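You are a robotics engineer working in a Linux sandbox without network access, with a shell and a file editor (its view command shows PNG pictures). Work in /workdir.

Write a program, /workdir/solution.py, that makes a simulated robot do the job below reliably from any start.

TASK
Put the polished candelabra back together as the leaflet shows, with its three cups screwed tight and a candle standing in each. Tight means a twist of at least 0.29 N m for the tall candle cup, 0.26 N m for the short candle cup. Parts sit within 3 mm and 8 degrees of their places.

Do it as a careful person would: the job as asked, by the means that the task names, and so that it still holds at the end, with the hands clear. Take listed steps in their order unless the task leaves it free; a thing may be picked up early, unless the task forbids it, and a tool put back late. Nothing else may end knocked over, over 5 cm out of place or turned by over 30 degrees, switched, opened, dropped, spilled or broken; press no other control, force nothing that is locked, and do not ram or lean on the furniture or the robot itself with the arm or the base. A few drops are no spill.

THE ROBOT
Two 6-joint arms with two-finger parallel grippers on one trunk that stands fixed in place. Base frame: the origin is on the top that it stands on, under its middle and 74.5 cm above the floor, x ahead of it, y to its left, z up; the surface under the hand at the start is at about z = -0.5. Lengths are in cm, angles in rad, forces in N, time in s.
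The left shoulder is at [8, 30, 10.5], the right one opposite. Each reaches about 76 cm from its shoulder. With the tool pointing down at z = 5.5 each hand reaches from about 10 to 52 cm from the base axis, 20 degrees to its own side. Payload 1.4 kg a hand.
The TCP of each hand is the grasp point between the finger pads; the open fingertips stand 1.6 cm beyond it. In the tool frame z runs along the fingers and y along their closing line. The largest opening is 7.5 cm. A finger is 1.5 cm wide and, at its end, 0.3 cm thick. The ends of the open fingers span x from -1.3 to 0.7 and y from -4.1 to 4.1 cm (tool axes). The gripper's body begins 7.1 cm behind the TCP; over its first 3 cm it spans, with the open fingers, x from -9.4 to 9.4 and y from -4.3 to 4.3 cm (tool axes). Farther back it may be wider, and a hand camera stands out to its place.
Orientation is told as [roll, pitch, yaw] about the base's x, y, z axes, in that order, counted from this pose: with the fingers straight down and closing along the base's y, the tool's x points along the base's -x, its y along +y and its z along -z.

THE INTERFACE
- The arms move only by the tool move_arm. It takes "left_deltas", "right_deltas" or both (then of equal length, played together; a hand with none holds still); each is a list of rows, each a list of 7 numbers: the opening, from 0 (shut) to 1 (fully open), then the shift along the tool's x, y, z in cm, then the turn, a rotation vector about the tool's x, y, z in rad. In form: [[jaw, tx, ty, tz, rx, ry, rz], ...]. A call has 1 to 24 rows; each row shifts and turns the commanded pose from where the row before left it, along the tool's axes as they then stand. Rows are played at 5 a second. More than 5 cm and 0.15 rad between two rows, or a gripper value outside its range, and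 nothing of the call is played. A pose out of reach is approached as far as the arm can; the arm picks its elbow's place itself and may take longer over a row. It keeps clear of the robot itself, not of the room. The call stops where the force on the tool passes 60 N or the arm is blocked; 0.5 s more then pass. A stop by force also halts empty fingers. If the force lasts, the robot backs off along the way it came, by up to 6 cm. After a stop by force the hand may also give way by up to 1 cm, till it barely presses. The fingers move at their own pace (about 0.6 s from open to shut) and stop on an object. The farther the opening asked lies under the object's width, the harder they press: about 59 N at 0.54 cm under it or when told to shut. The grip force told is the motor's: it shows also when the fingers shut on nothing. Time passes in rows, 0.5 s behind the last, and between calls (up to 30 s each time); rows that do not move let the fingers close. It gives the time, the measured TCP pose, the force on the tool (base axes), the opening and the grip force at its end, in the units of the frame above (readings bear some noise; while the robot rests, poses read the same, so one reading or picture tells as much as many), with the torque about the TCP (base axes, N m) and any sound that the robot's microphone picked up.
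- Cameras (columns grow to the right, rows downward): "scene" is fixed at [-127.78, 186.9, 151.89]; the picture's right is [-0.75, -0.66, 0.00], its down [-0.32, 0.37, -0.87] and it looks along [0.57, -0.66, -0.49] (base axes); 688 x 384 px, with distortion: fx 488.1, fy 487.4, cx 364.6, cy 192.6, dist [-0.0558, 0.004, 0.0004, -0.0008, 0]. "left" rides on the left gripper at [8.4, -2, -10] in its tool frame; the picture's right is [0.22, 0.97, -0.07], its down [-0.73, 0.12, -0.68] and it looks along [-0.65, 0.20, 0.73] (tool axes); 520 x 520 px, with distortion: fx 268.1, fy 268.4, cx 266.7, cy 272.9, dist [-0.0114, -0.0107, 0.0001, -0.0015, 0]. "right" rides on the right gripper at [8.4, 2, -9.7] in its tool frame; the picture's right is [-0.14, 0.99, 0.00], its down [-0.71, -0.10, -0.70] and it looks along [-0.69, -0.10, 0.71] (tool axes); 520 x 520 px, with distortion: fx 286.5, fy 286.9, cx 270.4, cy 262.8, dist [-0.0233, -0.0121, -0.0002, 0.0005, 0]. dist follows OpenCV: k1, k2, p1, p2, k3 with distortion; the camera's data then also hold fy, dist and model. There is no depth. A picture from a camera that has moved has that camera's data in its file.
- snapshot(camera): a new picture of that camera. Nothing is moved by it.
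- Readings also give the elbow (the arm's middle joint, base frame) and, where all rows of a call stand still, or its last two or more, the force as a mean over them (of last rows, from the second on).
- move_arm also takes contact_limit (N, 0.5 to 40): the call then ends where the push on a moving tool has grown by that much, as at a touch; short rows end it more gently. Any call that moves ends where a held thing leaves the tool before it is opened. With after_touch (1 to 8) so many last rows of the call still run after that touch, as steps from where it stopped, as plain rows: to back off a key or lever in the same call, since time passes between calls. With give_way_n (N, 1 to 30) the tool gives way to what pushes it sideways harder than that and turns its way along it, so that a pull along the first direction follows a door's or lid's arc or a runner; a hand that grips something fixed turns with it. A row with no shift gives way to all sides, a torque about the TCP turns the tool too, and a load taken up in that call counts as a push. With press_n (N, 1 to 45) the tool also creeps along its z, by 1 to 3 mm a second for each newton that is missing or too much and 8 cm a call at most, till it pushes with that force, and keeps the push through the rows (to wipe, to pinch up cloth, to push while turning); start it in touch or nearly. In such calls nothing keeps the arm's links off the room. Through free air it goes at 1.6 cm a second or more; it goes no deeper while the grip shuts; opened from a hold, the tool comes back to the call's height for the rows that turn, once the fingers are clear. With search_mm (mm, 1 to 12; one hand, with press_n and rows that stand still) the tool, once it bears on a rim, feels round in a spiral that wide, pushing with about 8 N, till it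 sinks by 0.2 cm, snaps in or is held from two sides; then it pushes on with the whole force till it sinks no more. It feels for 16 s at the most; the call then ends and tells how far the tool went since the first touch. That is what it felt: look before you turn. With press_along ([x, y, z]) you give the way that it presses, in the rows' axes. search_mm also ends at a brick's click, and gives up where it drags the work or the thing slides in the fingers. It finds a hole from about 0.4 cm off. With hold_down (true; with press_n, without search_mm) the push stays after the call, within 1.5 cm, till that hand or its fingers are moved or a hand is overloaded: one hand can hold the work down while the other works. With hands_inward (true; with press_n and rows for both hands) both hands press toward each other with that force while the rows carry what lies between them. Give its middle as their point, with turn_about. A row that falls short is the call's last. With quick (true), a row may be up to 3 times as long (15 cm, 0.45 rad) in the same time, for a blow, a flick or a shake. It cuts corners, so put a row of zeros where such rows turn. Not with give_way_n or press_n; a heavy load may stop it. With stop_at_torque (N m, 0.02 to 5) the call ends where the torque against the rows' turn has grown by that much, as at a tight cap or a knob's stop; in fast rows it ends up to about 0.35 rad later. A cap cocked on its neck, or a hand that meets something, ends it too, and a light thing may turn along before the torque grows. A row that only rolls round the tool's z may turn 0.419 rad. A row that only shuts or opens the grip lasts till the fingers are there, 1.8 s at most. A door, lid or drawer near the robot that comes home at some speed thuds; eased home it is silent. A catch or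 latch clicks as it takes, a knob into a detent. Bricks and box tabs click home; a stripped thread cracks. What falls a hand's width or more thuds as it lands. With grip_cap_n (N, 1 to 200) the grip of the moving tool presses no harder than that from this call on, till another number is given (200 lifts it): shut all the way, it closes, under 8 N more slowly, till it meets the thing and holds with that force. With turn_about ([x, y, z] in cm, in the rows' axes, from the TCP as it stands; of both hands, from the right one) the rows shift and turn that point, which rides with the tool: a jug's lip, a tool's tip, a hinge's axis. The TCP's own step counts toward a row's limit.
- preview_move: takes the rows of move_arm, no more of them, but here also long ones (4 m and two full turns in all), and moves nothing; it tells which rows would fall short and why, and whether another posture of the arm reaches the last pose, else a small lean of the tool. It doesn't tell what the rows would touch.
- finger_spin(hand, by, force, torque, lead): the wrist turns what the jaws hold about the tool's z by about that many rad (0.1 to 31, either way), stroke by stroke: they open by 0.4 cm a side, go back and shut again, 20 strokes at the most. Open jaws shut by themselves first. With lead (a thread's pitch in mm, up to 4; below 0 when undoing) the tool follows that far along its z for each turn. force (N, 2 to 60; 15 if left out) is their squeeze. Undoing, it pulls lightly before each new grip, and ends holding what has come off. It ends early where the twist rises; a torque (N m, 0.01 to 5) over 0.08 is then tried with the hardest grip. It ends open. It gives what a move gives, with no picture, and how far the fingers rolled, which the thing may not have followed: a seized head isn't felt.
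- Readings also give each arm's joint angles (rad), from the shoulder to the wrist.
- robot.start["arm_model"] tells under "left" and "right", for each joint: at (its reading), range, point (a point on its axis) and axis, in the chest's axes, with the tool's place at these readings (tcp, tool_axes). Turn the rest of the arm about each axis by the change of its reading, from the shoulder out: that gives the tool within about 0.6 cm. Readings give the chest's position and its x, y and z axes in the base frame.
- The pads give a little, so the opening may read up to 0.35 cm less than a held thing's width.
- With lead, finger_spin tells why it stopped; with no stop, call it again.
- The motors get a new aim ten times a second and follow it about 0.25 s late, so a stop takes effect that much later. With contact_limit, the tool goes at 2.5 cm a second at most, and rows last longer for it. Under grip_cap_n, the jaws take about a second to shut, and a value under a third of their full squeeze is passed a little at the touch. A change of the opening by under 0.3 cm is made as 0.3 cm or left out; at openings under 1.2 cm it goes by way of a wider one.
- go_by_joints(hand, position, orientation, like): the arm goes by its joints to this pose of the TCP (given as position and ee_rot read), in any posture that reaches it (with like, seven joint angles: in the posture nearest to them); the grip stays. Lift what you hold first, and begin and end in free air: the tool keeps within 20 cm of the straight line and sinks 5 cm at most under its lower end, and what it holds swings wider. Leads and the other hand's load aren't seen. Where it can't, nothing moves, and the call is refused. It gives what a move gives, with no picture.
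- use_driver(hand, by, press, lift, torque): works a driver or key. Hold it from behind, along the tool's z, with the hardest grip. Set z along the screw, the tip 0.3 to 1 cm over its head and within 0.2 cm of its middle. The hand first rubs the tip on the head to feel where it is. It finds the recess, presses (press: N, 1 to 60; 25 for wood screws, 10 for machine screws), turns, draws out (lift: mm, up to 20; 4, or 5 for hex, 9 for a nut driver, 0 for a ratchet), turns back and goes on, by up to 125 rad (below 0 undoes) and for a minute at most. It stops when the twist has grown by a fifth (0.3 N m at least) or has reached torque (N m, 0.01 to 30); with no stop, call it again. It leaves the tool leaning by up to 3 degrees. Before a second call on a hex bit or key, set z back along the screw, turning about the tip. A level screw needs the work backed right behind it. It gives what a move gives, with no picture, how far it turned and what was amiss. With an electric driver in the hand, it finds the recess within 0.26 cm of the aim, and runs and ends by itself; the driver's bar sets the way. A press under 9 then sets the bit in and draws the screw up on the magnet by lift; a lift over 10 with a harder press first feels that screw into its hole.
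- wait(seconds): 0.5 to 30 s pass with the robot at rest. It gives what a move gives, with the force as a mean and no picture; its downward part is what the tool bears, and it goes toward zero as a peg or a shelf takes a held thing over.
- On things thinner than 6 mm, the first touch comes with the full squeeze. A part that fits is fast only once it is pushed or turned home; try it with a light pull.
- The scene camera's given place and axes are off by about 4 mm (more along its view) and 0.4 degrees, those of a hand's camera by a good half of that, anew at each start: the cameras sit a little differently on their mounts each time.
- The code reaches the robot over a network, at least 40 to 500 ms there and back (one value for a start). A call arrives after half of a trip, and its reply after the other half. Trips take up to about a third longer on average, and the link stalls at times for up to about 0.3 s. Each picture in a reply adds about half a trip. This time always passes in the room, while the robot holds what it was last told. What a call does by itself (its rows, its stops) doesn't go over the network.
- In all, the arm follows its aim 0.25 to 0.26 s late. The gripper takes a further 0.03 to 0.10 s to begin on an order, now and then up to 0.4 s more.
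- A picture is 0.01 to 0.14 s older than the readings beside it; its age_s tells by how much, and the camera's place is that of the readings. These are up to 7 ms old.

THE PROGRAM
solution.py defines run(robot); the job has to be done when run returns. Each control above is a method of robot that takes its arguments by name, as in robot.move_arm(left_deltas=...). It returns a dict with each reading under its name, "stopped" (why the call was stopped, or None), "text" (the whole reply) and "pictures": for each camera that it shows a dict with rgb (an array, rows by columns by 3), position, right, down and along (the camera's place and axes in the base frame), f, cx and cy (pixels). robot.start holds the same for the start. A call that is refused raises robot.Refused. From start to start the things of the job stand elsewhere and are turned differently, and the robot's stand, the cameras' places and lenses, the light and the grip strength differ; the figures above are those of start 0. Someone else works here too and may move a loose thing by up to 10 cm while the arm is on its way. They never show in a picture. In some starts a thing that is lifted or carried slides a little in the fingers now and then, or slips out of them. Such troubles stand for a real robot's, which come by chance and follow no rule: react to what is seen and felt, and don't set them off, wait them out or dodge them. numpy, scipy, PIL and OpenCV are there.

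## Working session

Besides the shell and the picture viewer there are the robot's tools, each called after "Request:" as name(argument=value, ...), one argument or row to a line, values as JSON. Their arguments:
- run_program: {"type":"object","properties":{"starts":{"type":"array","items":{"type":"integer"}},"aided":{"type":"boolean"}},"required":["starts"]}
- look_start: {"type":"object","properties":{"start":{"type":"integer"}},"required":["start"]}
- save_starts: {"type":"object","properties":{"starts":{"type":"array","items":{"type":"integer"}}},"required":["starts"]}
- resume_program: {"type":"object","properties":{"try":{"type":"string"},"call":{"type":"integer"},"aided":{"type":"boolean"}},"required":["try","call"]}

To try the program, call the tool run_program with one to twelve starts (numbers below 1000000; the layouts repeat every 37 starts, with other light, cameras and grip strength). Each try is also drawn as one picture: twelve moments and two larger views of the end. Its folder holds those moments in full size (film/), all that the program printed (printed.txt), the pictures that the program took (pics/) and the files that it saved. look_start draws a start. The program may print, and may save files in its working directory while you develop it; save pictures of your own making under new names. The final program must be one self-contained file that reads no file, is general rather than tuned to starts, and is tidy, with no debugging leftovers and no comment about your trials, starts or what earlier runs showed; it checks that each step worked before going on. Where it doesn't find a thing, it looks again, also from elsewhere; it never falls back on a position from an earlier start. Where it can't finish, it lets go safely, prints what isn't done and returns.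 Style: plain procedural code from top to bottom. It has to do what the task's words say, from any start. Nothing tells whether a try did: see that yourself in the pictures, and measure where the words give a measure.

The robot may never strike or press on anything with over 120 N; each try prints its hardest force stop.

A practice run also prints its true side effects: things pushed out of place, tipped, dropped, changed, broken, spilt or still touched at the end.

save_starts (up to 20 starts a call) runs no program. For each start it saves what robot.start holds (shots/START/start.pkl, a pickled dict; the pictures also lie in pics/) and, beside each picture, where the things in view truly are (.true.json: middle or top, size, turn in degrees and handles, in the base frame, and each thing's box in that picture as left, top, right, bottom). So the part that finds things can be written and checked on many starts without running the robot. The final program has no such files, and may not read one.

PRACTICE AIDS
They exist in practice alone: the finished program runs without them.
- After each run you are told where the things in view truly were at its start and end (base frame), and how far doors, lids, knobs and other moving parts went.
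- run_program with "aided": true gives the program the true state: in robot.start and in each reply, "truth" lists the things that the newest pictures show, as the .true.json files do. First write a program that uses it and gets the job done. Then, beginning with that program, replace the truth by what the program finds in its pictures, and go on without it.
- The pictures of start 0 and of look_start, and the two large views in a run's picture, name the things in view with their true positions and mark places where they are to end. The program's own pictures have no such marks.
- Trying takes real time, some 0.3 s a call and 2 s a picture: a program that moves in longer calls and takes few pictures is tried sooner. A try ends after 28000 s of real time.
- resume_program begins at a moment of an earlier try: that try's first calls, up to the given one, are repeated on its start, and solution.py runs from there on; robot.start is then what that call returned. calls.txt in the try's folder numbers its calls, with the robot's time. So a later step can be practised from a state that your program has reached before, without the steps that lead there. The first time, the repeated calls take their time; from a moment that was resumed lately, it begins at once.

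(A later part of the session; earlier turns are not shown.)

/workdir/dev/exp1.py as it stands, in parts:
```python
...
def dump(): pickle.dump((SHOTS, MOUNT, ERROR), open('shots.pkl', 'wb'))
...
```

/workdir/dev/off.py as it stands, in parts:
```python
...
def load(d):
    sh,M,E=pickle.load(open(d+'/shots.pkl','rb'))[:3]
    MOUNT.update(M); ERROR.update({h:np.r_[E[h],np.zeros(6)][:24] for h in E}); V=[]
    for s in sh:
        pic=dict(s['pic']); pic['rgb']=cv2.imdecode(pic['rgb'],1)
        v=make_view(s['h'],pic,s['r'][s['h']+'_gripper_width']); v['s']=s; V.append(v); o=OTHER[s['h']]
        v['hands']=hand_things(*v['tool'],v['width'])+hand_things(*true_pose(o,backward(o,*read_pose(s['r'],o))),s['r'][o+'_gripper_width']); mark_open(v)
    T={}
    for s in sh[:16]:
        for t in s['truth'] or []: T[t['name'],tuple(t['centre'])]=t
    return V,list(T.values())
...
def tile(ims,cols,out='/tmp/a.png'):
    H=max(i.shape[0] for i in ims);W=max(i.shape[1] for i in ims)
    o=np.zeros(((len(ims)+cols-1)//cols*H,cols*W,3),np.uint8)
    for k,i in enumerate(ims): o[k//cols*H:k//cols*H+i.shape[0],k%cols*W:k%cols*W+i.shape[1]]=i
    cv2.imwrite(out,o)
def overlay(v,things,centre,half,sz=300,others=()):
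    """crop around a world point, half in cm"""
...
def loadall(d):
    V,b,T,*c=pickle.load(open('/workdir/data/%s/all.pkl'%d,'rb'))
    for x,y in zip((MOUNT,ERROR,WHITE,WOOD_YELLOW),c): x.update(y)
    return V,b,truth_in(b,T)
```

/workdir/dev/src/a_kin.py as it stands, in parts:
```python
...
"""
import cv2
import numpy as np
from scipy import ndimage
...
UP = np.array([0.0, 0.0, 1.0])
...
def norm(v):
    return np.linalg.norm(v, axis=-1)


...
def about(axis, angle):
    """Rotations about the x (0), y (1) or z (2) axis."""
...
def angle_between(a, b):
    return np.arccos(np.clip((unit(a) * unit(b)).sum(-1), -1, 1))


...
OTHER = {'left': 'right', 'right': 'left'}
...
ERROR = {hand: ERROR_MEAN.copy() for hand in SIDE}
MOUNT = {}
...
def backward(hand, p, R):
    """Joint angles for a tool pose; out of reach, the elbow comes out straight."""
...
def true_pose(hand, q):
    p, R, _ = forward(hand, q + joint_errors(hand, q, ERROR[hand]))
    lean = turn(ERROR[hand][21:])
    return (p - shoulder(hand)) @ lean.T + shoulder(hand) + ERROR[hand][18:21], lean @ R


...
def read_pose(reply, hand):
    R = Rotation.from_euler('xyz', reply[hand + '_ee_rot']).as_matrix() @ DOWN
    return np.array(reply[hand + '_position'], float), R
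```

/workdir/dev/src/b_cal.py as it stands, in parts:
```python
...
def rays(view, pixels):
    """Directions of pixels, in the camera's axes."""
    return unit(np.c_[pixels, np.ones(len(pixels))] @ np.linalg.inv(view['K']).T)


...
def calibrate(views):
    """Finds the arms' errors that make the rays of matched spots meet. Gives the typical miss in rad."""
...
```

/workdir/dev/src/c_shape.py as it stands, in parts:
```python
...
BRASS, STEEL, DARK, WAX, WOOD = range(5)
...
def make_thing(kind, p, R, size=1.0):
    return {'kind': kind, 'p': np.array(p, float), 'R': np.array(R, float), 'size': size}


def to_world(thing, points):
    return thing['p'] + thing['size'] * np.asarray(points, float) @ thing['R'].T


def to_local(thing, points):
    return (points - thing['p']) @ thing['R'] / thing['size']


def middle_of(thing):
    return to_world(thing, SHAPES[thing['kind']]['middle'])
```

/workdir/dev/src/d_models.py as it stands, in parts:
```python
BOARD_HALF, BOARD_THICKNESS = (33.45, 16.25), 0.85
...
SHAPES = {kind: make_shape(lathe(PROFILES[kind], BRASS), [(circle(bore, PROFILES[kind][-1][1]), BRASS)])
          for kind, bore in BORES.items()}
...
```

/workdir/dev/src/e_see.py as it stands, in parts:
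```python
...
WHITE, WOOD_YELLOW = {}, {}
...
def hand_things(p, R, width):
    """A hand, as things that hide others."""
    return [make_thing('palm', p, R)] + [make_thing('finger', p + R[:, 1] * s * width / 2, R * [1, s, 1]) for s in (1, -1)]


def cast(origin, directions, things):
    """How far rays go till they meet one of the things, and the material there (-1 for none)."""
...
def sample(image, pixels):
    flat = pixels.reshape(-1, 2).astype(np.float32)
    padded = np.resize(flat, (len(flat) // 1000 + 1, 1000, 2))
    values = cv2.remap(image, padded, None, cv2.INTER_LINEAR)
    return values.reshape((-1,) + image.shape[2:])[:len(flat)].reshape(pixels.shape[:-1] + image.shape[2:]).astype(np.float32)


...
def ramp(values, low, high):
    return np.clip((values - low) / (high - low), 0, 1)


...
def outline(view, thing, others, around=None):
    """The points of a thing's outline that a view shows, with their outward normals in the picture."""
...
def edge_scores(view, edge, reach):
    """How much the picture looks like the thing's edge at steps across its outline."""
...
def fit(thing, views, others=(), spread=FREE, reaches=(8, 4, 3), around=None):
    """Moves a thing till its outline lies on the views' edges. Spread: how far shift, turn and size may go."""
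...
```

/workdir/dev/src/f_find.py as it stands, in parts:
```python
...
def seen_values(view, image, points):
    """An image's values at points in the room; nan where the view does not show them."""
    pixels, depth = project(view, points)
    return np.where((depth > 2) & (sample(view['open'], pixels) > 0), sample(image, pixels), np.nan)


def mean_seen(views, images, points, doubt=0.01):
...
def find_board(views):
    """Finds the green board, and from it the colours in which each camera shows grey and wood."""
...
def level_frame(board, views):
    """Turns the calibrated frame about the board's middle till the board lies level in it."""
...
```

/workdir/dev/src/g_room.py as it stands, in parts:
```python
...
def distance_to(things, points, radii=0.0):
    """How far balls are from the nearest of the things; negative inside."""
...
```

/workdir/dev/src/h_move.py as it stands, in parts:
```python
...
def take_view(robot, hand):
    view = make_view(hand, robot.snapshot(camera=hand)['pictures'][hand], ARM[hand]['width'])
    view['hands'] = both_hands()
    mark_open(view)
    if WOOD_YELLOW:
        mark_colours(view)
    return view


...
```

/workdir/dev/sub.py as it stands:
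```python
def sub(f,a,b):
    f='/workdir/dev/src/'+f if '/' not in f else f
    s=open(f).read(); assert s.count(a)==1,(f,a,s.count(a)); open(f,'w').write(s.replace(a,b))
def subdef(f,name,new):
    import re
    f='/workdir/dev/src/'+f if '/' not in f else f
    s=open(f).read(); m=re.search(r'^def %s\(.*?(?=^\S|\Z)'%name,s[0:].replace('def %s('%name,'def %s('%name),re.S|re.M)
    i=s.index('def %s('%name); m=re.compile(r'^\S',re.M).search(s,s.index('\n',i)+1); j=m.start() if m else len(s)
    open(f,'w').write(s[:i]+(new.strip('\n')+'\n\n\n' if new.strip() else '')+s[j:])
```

```bash
cd /workdir/dev
python3 - <<'E'
exec(open('/workdir/dev/sub.py').read())
subdef('e_see.py','mark_open','''
def mark_open(view, things):
    """Notes where none of the things hides the picture."""
    rows, columns = view['rgb'].shape[:2]
    v, u = np.mgrid[4:rows:8, 4:columns:8]
    directions = rays(view, np.c_[u.ravel(), v.ravel()]) @ view['R'].T
    hidden = cast(view['p'], directions, things)[1].reshape(u.shape) >= 0
    view['open'] = (cv2.resize(hidden.astype(np.float32), (columns, rows)) == 0).astype(np.uint8)
''')
sub('h_move.py',"    mark_open(view)\n","    mark_open(view, hand_things(*view['tool'], view['width']))\n")
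s=open('off.py').read().replace("mark_open(v)","mark_open(v,hand_things(*v['tool'],v['width']))"); open('off.py','w').write(s)
open('src/e_see.py','a').write('''def likeness(thing, views, others=(), around=None):
    """The share of a thing's outline that the views bear out."""
    found, total = 0.0, 10.0
    for view in views:
        edge = outline(view, thing, list(others), around)
        if len(edge['points']) >= 5:
            offsets, scores = edge_scores(view, edge, 5)
            found += edge['length'] @ ((np.abs(offsets[scores.argmax(1)]) <= 1) * ramp(scores.max(1), 0.1, 0.4))
            total += edge['length'].sum()
    return found / total


''')
open('src/f_find.py','a').write('''# How far the axis of each kind leans when it rests on a level surface.
RESTS = {'stem': (0, 96, 180), 'tall cup': (0, 66, 110, 180), 'short cup': (0, 82, 180), 'pan': (0, 180), 'arm': (0, 180),
         'candle': (0, 90), 'foot': (0,)}
CELL = 0.4


def resting_turns(kind):
    if kind == 'arm':
        return [about(2, yaw) @ about(0, np.radians(lean)) for lean in RESTS[kind] for yaw in np.radians(np.arange(0, 180, 4))]
    counts = {lean: 4 * (kind == 'foot') or (1 if lean % 180 == 0 else 16) for lean in RESTS[kind]}
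    whole = np.pi / 2 if kind == 'foot' else 2 * np.pi
    return [about(2, whole * k / count) @ about(1, np.radians(lean)) for lean, count in counts.items() for k in range(count)]


def resting(kind, R, spot, size):
    """A thing that rests with its middle over a spot."""
    shape = SHAPES[kind]
    return make_thing(kind, spot - size * np.r_[(R @ shape['middle'])[:2], (shape['points'] @ R[2]).min()], R, size)


@cache
def body_and_halo(kind):
    """Points inside a shape, and points just around it."""
    shape = SHAPES[kind]
    points = shape['middle'] + (shape['half'] + 1) * np.random.default_rng(0).uniform(-1, 1, (6000, 3))
    distance = distance_to([make_thing(kind, [0, 0, 0], np.eye(3))], points)
    if kind == 'foot':
        distance[(np.abs(points[:, 2] - 2.2) > 0.9) & (distance < 0)] = 0.5
    return points[distance < -0.1][:80], points[(distance > 0.3) & (distance < 0.9)][:120]


def nearest_views(views, point, count=5):
    showing = [view for view in views if np.isfinite(seen_values(view, view['open'], point[None]))[0]]
    return sorted(showing, key=lambda view: norm(view['p'] - point))[:count]


def guesses(kind, votes, corner, board):
    """Poses, best first, at which a kind of thing would fill the cells that show its colour."""
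    thick = ndimage.binary_dilation(ndimage.uniform_filter(votes, 2).max(2) > 0.3, iterations=2)
    thick[:28], thick[-28:], thick[:, :28], thick[:, -28:] = False, False, False, False
    cells = np.argwhere(thick)
    beyond = (np.abs(to_local(board, corner + CELL * np.c_[cells, 0 * cells[:, 0]])[:, :2]) - BOARD_HALF).max(1)
    cells = np.vstack([np.c_[cells, np.full(len(cells), level)][where] for level, where in ((1, beyond > -1), (3, beyond < 2))])
    if len(cells) == 0:
        return
    things = [resting(kind, R, np.zeros(3), board['size']) for R in resting_turns(kind)]
    strides = np.array(votes.strides) // votes.itemsize
    fill = np.array([[votes.take((cells @ strides)[:, None] + np.rint(to_world(thing, points) / CELL).astype(int) @ strides).mean(1)
                      for points in body_and_halo(kind)] for thing in things])
    rating = fill[:, 0] - fill[:, 1]
    while rating.max() > 0.1:
        near = norm(cells[:, :2] - cells[rating.max(0).argmax(), :2]) * CELL < 2.2
        for k in np.argsort(-rating[:, near].max(1))[:4 if len(things) > 4 else 2]:
            yield dict(things[k], p=things[k]['p'] + corner + CELL * cells[near][rating[k, near].argmax()], rating=rating[k, near].max())
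        rating[:, near] = 0


def find_things(views, kinds, board, known):
    """Finds things of the listed kinds in what the known things leave open of the views."""
    for view in views:
        mark_open(view, view['hands'] + known)
    corner = np.array([-6, board['p'][1] - 58, board['p'][2] - 3 * CELL])
    cells = corner + CELL * np.moveaxis(np.mgrid[:185, :290, :20], 0, -1)
    local = to_local(board, cells)
    in_reach = (cells[..., 0] > 5) & (local[..., 0] > -47) & (local[..., 0] < 43) & (local[..., 1] < 18.5) & (local[..., 2] < 6.3)
    candidates = []
    for colour in 'brass', 'red':
        wanted = [kind for kind in kinds if (kind == 'candle') == (colour == 'red')]
        if wanted:
            votes = np.zeros(in_reach.shape, np.float32)
            votes[in_reach] = mean_seen(views, [view[colour] for view in views], cells[in_reach], 0.5) / 255
            for kind in sorted(set(wanted)):
                for guess in islice(guesses(kind, votes, corner, board), 4 * len(wanted) + 8):
                    nearest = nearest_views(views, middle_of(guess))
                    thing = fit(guess, nearest, known, reaches=(7, 4, 2))
                    candidates.append((likeness(thing, nearest, known), thing))
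    return candidates


''')
sub('a_kin.py',"import cv2\n","from functools import cache\nfrom itertools import islice\n\nimport cv2\n")
E
cat > /tmp/t.py <<'E'
exec(open('/workdir/dev/off.py').read())
for d in sys.argv[1:]:
    V,T=load('/workdir/data/'+d); V=V[:16]; calibrate(V); b=find_board(V); level_frame(b,V)
    for v in V:
        o=OTHER[v['hand']]; r=v['s']['r']; v['hands']=hand_things(*v['tool'],v['width'])+hand_things(*true_pose(o,backward(o,*read_pose(r,o))),7.5); del v['s']
    pickle.dump((V,b,T,MOUNT,ERROR,WHITE,WOOD_YELLOW),open('/workdir/data/%s/all.pkl'%d,'wb'))
E
export OMP_NUM_THREADS=1; python3 /tmp/t.py 0 1 2 3 4 5 & python3 /tmp/t.py 6 7 8 9 10 11; wait
cat > /tmp/t3.py <<'E'
exec(open('/workdir/dev/off.py').read())
KINDS=['stem','arm','tall cup','pan','pan','short cup','short cup']
for d in sys.argv[1:]:
    V,b,T=loadall(d); t0=time.process_time()
    known=[b,dict(b,kind='foot')]+[make_thing('candle',to_world(b,[x,9.45,0]),b['R'],b['size']) for x in (19.05,24.3,29.55)]
    C=find_things(V,KINDS,b,known); o=[]
    for t in sorted(T,key=lambda t:t['kind']):
        if t['kind'] in KINDS:
            near=[(s,c,c['kind']==t['kind'] and norm(middle_of(c)-t['c'])<.5 and abs(np.degrees(angle_between(c['R'][:,2],UP))-t['tilt'])<12) for s,c in C if norm(middle_of(c)-t['c'])<2.5]
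            good=max([(s,c['rating']) for s,c,g in near if g],default=(0,0)); bad=max([(s,c['rating'],c['kind'][:2]) for s,c,g in near if not g],default=(0,0,''))
            o.append('%s%d %.2f(%.2f)/%.2f(%.2f)%s%s'%(t['kind'][:2],t['tilt'],*good,*bad,'!!' if good[0]<bad[0]+.05 else ''))
    print(d,'%.0fs'%(time.process_time()-t0),' '.join(o),'far %.2f'%max([s for s,c in C if min(norm(middle_of(c)-t['c']) for t in T)>2.5]+[0]),flush=True)
E
python3 /tmp/t3.py 0 1 2 3 4 5 >/tmp/o1 & python3 /tmp/t3.py 6 7 8 9 10 11 > /tmp/o2; wait; cat /tmp/o1 /tmp/o2 | sed 's/0\././g'
```

```text
0 8s ar0 .63(.51)/.40(.24)ar pa0 .50(.51)/.74(.52)pa!! pa0 .51(.32)/.62(.26)pa!! sh87 .78(.57)/.38(.49)st sh87 .81(.56)/.62(.56)sh st0 .82(.51)/.57(.43)st ta0 .67(.49)/.64(.48)ta!! far .36
1 8s ar0 .73(.52)/.42(.33)pa pa0 .53(.48)/.83(.48)pa!! pa0 .60(.48)/.81(.44)pa!! sh78 .82(.43)/.63(.58)sh sh78 .73(.56)/.63(.55)sh st0 .97(.44)/.64(.42)st ta0 .00(.00)/.69(.46)ta!! far .46
2 9s ar0 .62(.41)/.39(.33)pa pa0 .47(.50)/.75(.52)pa!! pa0 .52(.50)/.90(.46)pa!! sh78 .71(.59)/.38(.43)pa sh78 .70(.58)/.41(.55)sh st0 .97(.44)/.57(.47)st ta0 .87(.46)/.37(.37)pa far .46
3 8s ar0 .69(.37)/.41(.45)sh pa0 .56(.45)/.92(.41)pa!! pa0 .50(.43)/.71(.42)pa!! sh76 .84(.63)/.40(.60)sh sh87 .85(.51)/.69(.50)sh st0 .91(.47)/.68(.50)st ta0 .78(.48)/.54(.40)ta far .43
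4 8s ar0 .49(.35)/.41(.18)pa pa0 .48(.43)/.59(.44)pa!! pa0 .41(.43)/.65(.40)pa!! sh78 .85(.53)/.47(.56)sh sh78 .76(.57)/.64(.55)sh st96 .45(.51)/.51(.50)st!! ta0 .69(.42)/.63(.34)pa far .37
5 9s ar0 .48(.24)/.39(.22)pa pa0 .45(.43)/.60(.41)pa!! pa0 .46(.44)/.67(.44)pa!! sh78 .61(.53)/.34(.53)sh sh69 .69(.58)/.58(.48)pa st0 .91(.54)/.62(.51)st ta0 .76(.47)/.77(.47)ta!! far .41
6 8s ar0 .69(.36)/.36(.38)sh pa0 .50(.51)/.64(.53)pa!! pa0 .53(.49)/.73(.46)pa!! sh78 .59(.57)/.46(.36)pa sh78 .79(.61)/.40(.55)sh st0 .77(.44)/.53(.41)st ta0 .91(.44)/.55(.33)pa far .40
7 8s ar0 .72(.55)/.31(.22)pa pa0 .53(.48)/.85(.48)pa!! pa0 .50(.48)/.89(.43)pa!! sh78 .82(.56)/.38(.43)pa sh78 .63(.59)/.65(.60)sh!! st0 .85(.55)/.51(.39)st ta67 .74(.50)/.48(.42)sh far .47
8 9s ar0 .73(.54)/.36(.45)sh pa0 .50(.49)/.80(.49)pa!! pa0 .59(.45)/.80(.45)pa!! sh70 .80(.52)/.75(.53)sh!! sh78 .73(.57)/.39(.48)ta st0 .78(.51)/.59(.50)st ta0 .83(.43)/.37(.37)pa far .52
9 8s ar0 .69(.57)/.38(.48)sh pa0 .53(.41)/.87(.40)pa!! pa0 .59(.46)/.94(.43)pa!! sh78 .71(.59)/.36(.42)pa sh78 .69(.53)/.36(.51)sh st0 .90(.52)/.51(.45)sh ta0 .87(.46)/.68(.39)ta far .46
10 8s ar0 .77(.51)/.38(.42)sh pa0 .54(.50)/.74(.52)pa!! pa0 .50(.47)/.78(.44)pa!! sh87 .81(.55)/.37(.55)sh sh87 .80(.52)/.58(.57)sh st0 .89(.56)/.58(.47)st ta0 .83(.38)/.55(.29)pa far .54
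11 8s ar0 .00(.00)/.66(.53)ar!! pa0 .00(.00)/.65(.48)pa!! pa0 .00(.00)/.73(.43)pa!! sh87 .00(.00)/.61(.60)sh!! sh87 .77(.48)/.49(.44)pa st0 .00(.00)/.56(.49)st!! ta108 .84(.50)/.44(.47)ta far .37
```

```bash
cd /workdir/dev; cat > /tmp/t.py <<'E'
exec(open('/workdir/dev/off.py').read())
ims=[]
for d,kind in ('9','pan'),('1','tall cup'),('4','stem'):
    V,b,T=loadall(d); t=[t for t in T if t['kind']==kind][0]; W=nearest_views(V,t['c'],4)
    R=about(2,t['a'])@about(1,np.radians(t['tilt'])); th=make_thing(kind,t['c']-R@SHAPES[kind]['middle']*b['size'],R,b['size']); f=fit(th,W,[b],reaches=(7,4,2)); print(middle_of(f)-t['c'],likeness(f,W),likeness(th,W))
    for v in W: ims+=[overlay(v,[f],t['c'],3.6,200)]
    for v in W: ims+=[overlay(dict(v,rgb=cv2.merge([v['brass']]*3)),[f],t['c'],3.6,200)]
V,b,T=loadall('11')
row=[cv2.resize(overlay(v,[b],v['p']+v['R'][:,2]*20,20,800),(400,400),interpolation=cv2.INTER_AREA) for v in (V[0],V[5],V[8],V[10])]
tile(ims,8); cv2.imwrite('/tmp/a.png',np.vstack([cv2.imread('/tmp/a.png'),np.hstack(row)])); print(b, ERROR)
E
python3 /tmp/t.py
```

```text
[ 0.   -0.04 -0.11] 0.5182495531544091 0.3619255224829857
[-0.14  0.05 -0.11] 0.823167011505353 0.45157299075151724
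[-0.   -0.13 -0.12] 0.3172595406685917 0.11992815570999908
{'kind': 'board', 'p': array([31.98,  5.79,  0.75]), 'R': array([[-0.05,  1.  ,  0.  ],
       [-1.  , -0.05, -0.  ],
       [-0.  , -0.  ,  1.  ]]), 'size': np.float64(1.0451832039686655)} {'left': array([-0.  ,  0.  , -0.  ,  0.02,  0.  ,  0.  ,  0.  ,  0.  ,  0.  ,  0.  ,  0.01,  0.  ,  0.02, -0.04, -0.35, -0.  , -0.  ,  0.  , -0.2 ,  0.14, -0.1 ,  0.  , -0.03, -0.  ]), 'right': array([-0.01,  0.  , -0.  ,  0.09, -0.03, -0.07,  0.  ,  0.  ,  0.  ,  0.01,  0.01,  0.  , -0.19, -0.08,  0.07,  0.  , -0.  , -0.  ,  0.99,  0.17, -0.68,  0.01, -0.02,  0.  ])}
```

View /tmp/a.png

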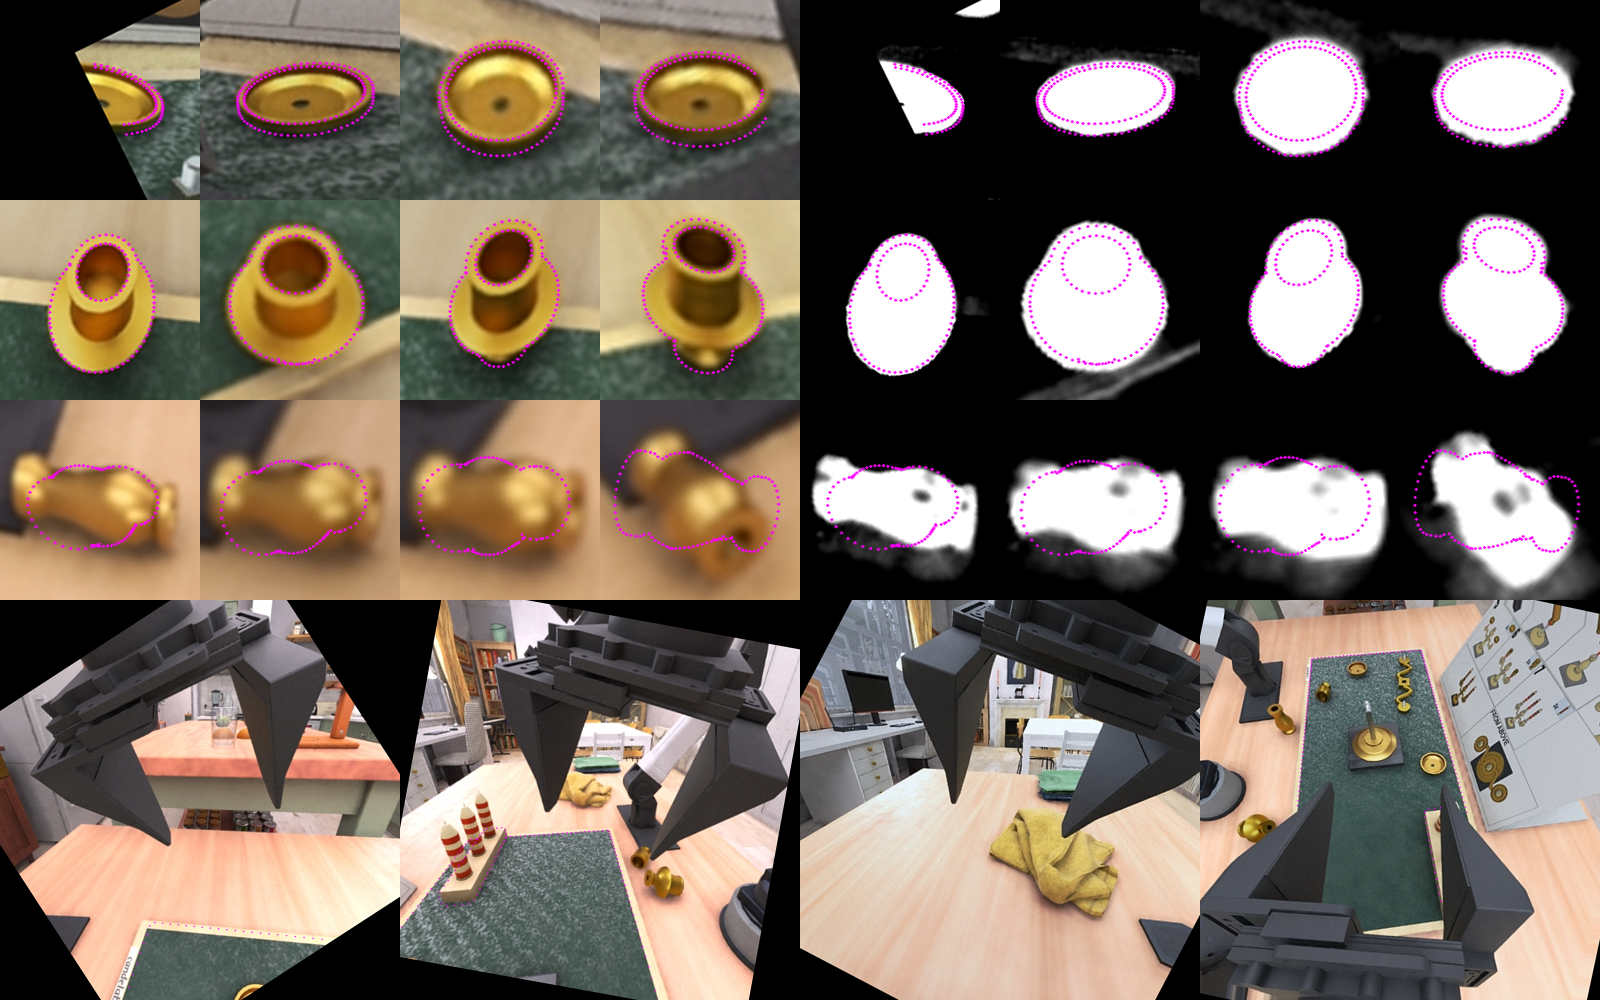

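```bash
cd /workdir/dev; python3 - <<'E'
exec(open('/workdir/dev/sub.py').read())
subdef('e_see.py','likeness','''
def likeness(thing, views, others=(), around=None):
    """The share of a thing's outline that the views bear out."""
    found, total = 0.0, 10.0
    for view in views:
        edge = outline(view, thing, list(others), around)
        if len(edge['points']) >= 5:
            offsets, scores = edge_scores(view, edge, 5)
            sharp = ramp(scores[:, np.abs(offsets) <= 1].max(1), 0.15, 0.65)
            inside, outside = (sample(view['brass'], edge['pixels'] + step * edge['normals']) / 255 for step in (-1.5, 3))
            agree = np.where((edge['material'] == BRASS) & ~edge['mark'], (sharp + ramp(inside - outside, 0.1, 0.5)) / 2, sharp)
            found += edge['length'] @ agree
            total += edge['length'].sum()
    return found / total
''')
E
cat > /tmp/t3.py <<'E'
exec(open('/workdir/dev/off.py').read())
KINDS=['stem','arm','tall cup','pan','pan','short cup','short cup']
for d in sys.argv[1:]:
    V,b,T=loadall(d); t0=time.process_time()
    known=[b,dict(b,kind='foot')]+[make_thing('candle',to_world(b,[x,9.45,0]),b['R'],b['size']) for x in (19.05,24.3,29.55)]
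    C=find_things(V,KINDS,b,known); o=[]; A=[];B=[]
    for t in sorted(T,key=lambda t:t['kind']):
        if t['kind'] in KINDS:
            near=[(s,c,c['kind']==t['kind'] and norm(middle_of(c)-t['c'])<1 and abs(np.degrees(angle_between(c['R'][:,2],UP))-t['tilt'])<12) for s,c in C if norm(middle_of(c)-t['c'])<2.5]
            good=max([(s,c) for s,c,g in near if g],default=(0,None),key=lambda a:a[0]); bad=max([(s,c['kind'][:2],np.degrees(angle_between(c['R'][:,2],UP))) for s,c,g in near if not g],default=(0,'',0))
            o.append('%s%d %.2f/%.2f%s%d%s'%(t['kind'][:2],t['tilt'],good[0],*bad,'!!' if good[0]<bad[0]+.05 else ''))
            if good[1]: A.append(middle_of(good[1]));B.append(t['c'])
    A,B=np.array(A),np.array(B); m=(A-B).mean(0); A-=A.mean(0);B-=B.mean(0); r,_=Rotation.align_vectors(A,B); sc=np.sqrt((A*A).sum()/(B*B).sum())
    print(d,' '.join(o),'far %.2f'%max([s for s,c in C if min(norm(middle_of(c)-t['c']) for t in T)>2.5]+[0]),'\n    ',m,np.degrees(r.as_rotvec()),'%.4f'%sc,(A-sc*r.apply(B)).std(0),flush=True)
E
python3 /tmp/t3.py 0 1 2 3 4 5 >/tmp/o1 & python3 /tmp/t3.py 6 7 8 9 10 11 > /tmp/o2; wait; cat /tmp/o1 /tmp/o2 | sed 's/0\././g'
```

```text
0 ar0 .83/.60ar7 pa0 .83/.89pa170!! pa0 .80/.88pa172!! sh87 .90/.47pa151 sh87 .92/.76sh146 st0 .76/.59st179 ta0 .79/.71ta170 far .51 
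     [ .03  .03 -.05] [ .07 -.05 -.21] 1.0028 [.04 .04 .08]
1 ar0 .87/.57pa32 pa0 .87/.92pa170!! pa0 .87/.94pa169!! sh78 .94/.84sh111 sh78 .86/.82sh117!! st0 .94/.70st178 ta0 .00/.85ta173!! far .64 
     [ .01  .02 -.05] [ .18  .02 -.22] .9982 [.02 .02 .15]
2 ar0 .82/.57pa23 pa0 .80/.87pa173!! pa0 .84/.95pa171!! sh78 .86/.51sh71 sh78 .88/.57sh158 st0 .98/.67st179 ta0 .94/.48ta60 far .55 
     [-.04 -.07 -.  ] [ .07 -.31 -.12] 1.0040 [.04 .04 .07]
3 ar0 .83/.57sh160 pa0 .86/.97pa174!! pa0 .83/.91pa171!! sh76 .92/.51sh96 sh87 .95/.82sh153 st0 .94/.78st179 ta0 .94/.66pa157 far .50 
     [-.   -.04 -.06] [.26 .09 .35] 1.0001 [.04 .03 .08]
4 ar0 .63/.51pa28 pa0 .80/.79pa168!! pa0 .74/.80pa169!! sh78 .93/.62sh174 sh78 .90/.82sh108 st96 .59/.67st80!! ta0 .79/.72pa167 far .52 
     [ .06  .02 -.12] [ .1  -.35 -.01] 1.0013 [.05 .12 .11]
5 ar0 .64/.52pa141 pa0 .76/.77pa167!! pa0 .79/.81pa168!! sh78 .74/.42sh76 sh69 .79/.70sh107 st0 .93/.71st178 ta0 .76/.77ta177!! far .47 
     [-.05 -.06 -.1 ] [.29 .06 .19] 1.0020 [.02 .03 .13]
6 ar0 .81/.49sh79 pa0 .83/.87pa169!! pa0 .80/.86pa167!! sh78 .82/.65pa30 sh78 .87/.50sh165 st0 .87/.73sh177 ta0 .97/.73pa163 far .54 
     [ .01  .06 -.06] [ .39  .42 -.58] 1.0026 [.04 .05 .13]
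7 ar0 .87/.46pa27 pa0 .84/.95pa172!! pa0 .83/.92pa173!! sh78 .92/.55pa150 sh78 .82/.84sh111!! st0 .93/.60st90 ta67 .79/.55st108 far .56 
     [-.04 -.06 -.07] [ .27 -.12 -.13] 1.0021 [.05 .05 .1 ]
8 ar0 .86/.56sh75 pa0 .82/.95pa173!! pa0 .86/.94pa172!! sh70 .88/.88sh86!! sh78 .87/.49pa30 st0 .86/.70st178 ta0 .92/.50pa16 far .66 
     [-.1   .11 -.08] [.15 .08 .11] 1.0006 [.02 .03 .17]
9 ar0 .86/.59pa25 pa0 .81/.91pa170!! pa0 .87/.98pa173!! sh78 .86/.43pa14 sh78 .89/.55sh168 st0 .92/.61st173 ta0 .96/.84ta175 far .57 
     [-.03  .03  .02] [ .19  .07 -.1 ] 1.0020 [.03 .05 .06]
10 ar0 .89/.47sh96 pa0 .83/.90pa171!! pa0 .80/.91pa171!! sh87 .88/.49sh173 sh87 .90/.72sh170 st0 .96/.70st179 ta0 .95/.69ta128 far .62 
     [-.01 -.06  .02] [.05 .02 .28] .9991 [.03 .06 .13]
11 ar0 .84/.50pa29 pa0 .73/.77pa170!! pa0 .84/.92pa168!! sh87 .35/.76sh155!! sh87 .91/.66sh160 st0 .00/.69st179!! ta108 .90/.53pa166 far .47 
     [-.05 -.31  .01] [ .11 -.62 -.41] 1.0024 [.3  .24 .33]
```

```bash
cd /workdir; ls; ls dev dev/src; wc -l dev/src/*.py dev/*.py; cat dev/mk.sh
```

```text
data
dev
pics
runs
shots
solution.py
start0
dev:
base.py
crop.py
exp0.py
exp1.py
exp2.py
exp3.py
exp4.py
fitkin.py
kin.py
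lib3.py
mk.sh
mont.py
off.py
pick_survey.py
sfm.py
src
sub.py
wrap.py

dev/src:
a_kin.py
b_cal.py
c_shape.py
d_models.py
e_see.py
f_find.py
g_room.py
h_move.py
i_grip.py
  181 dev/src/a_kin.py
  120 dev/src/b_cal.py
   86 dev/src/c_shape.py
   50 dev/src/d_models.py
  147 dev/src/e_see.py
  132 dev/src/f_find.py
  127 dev/src/g_room.py
  139 dev/src/h_move.py
   56 dev/src/i_grip.py
   60 dev/base.py
   16 dev/crop.py
   35 dev/exp0.py
   53 dev/exp1.py
   26 dev/exp2.py
   64 dev/exp3.py
   11 dev/exp4.py
   42 dev/fitkin.py
   68 dev/kin.py
   55 dev/lib3.py
   15 dev/mont.py
   77 dev/off.py
   55 dev/pick_survey.py
   53 dev/sfm.py
    9 dev/sub.py
   88 dev/wrap.py
 1765 total
#!/bin/sh
cd /workdir/dev; (echo "import os; os.environ['OMP_NUM_THREADS']='1'"; cat src/*.py wrap.py $1) > ../solution.py; python3 -c "
import time;t=time.time();exec(open('/workdir/solution.py').read());print('ok',round(time.time()-t,1))"
```

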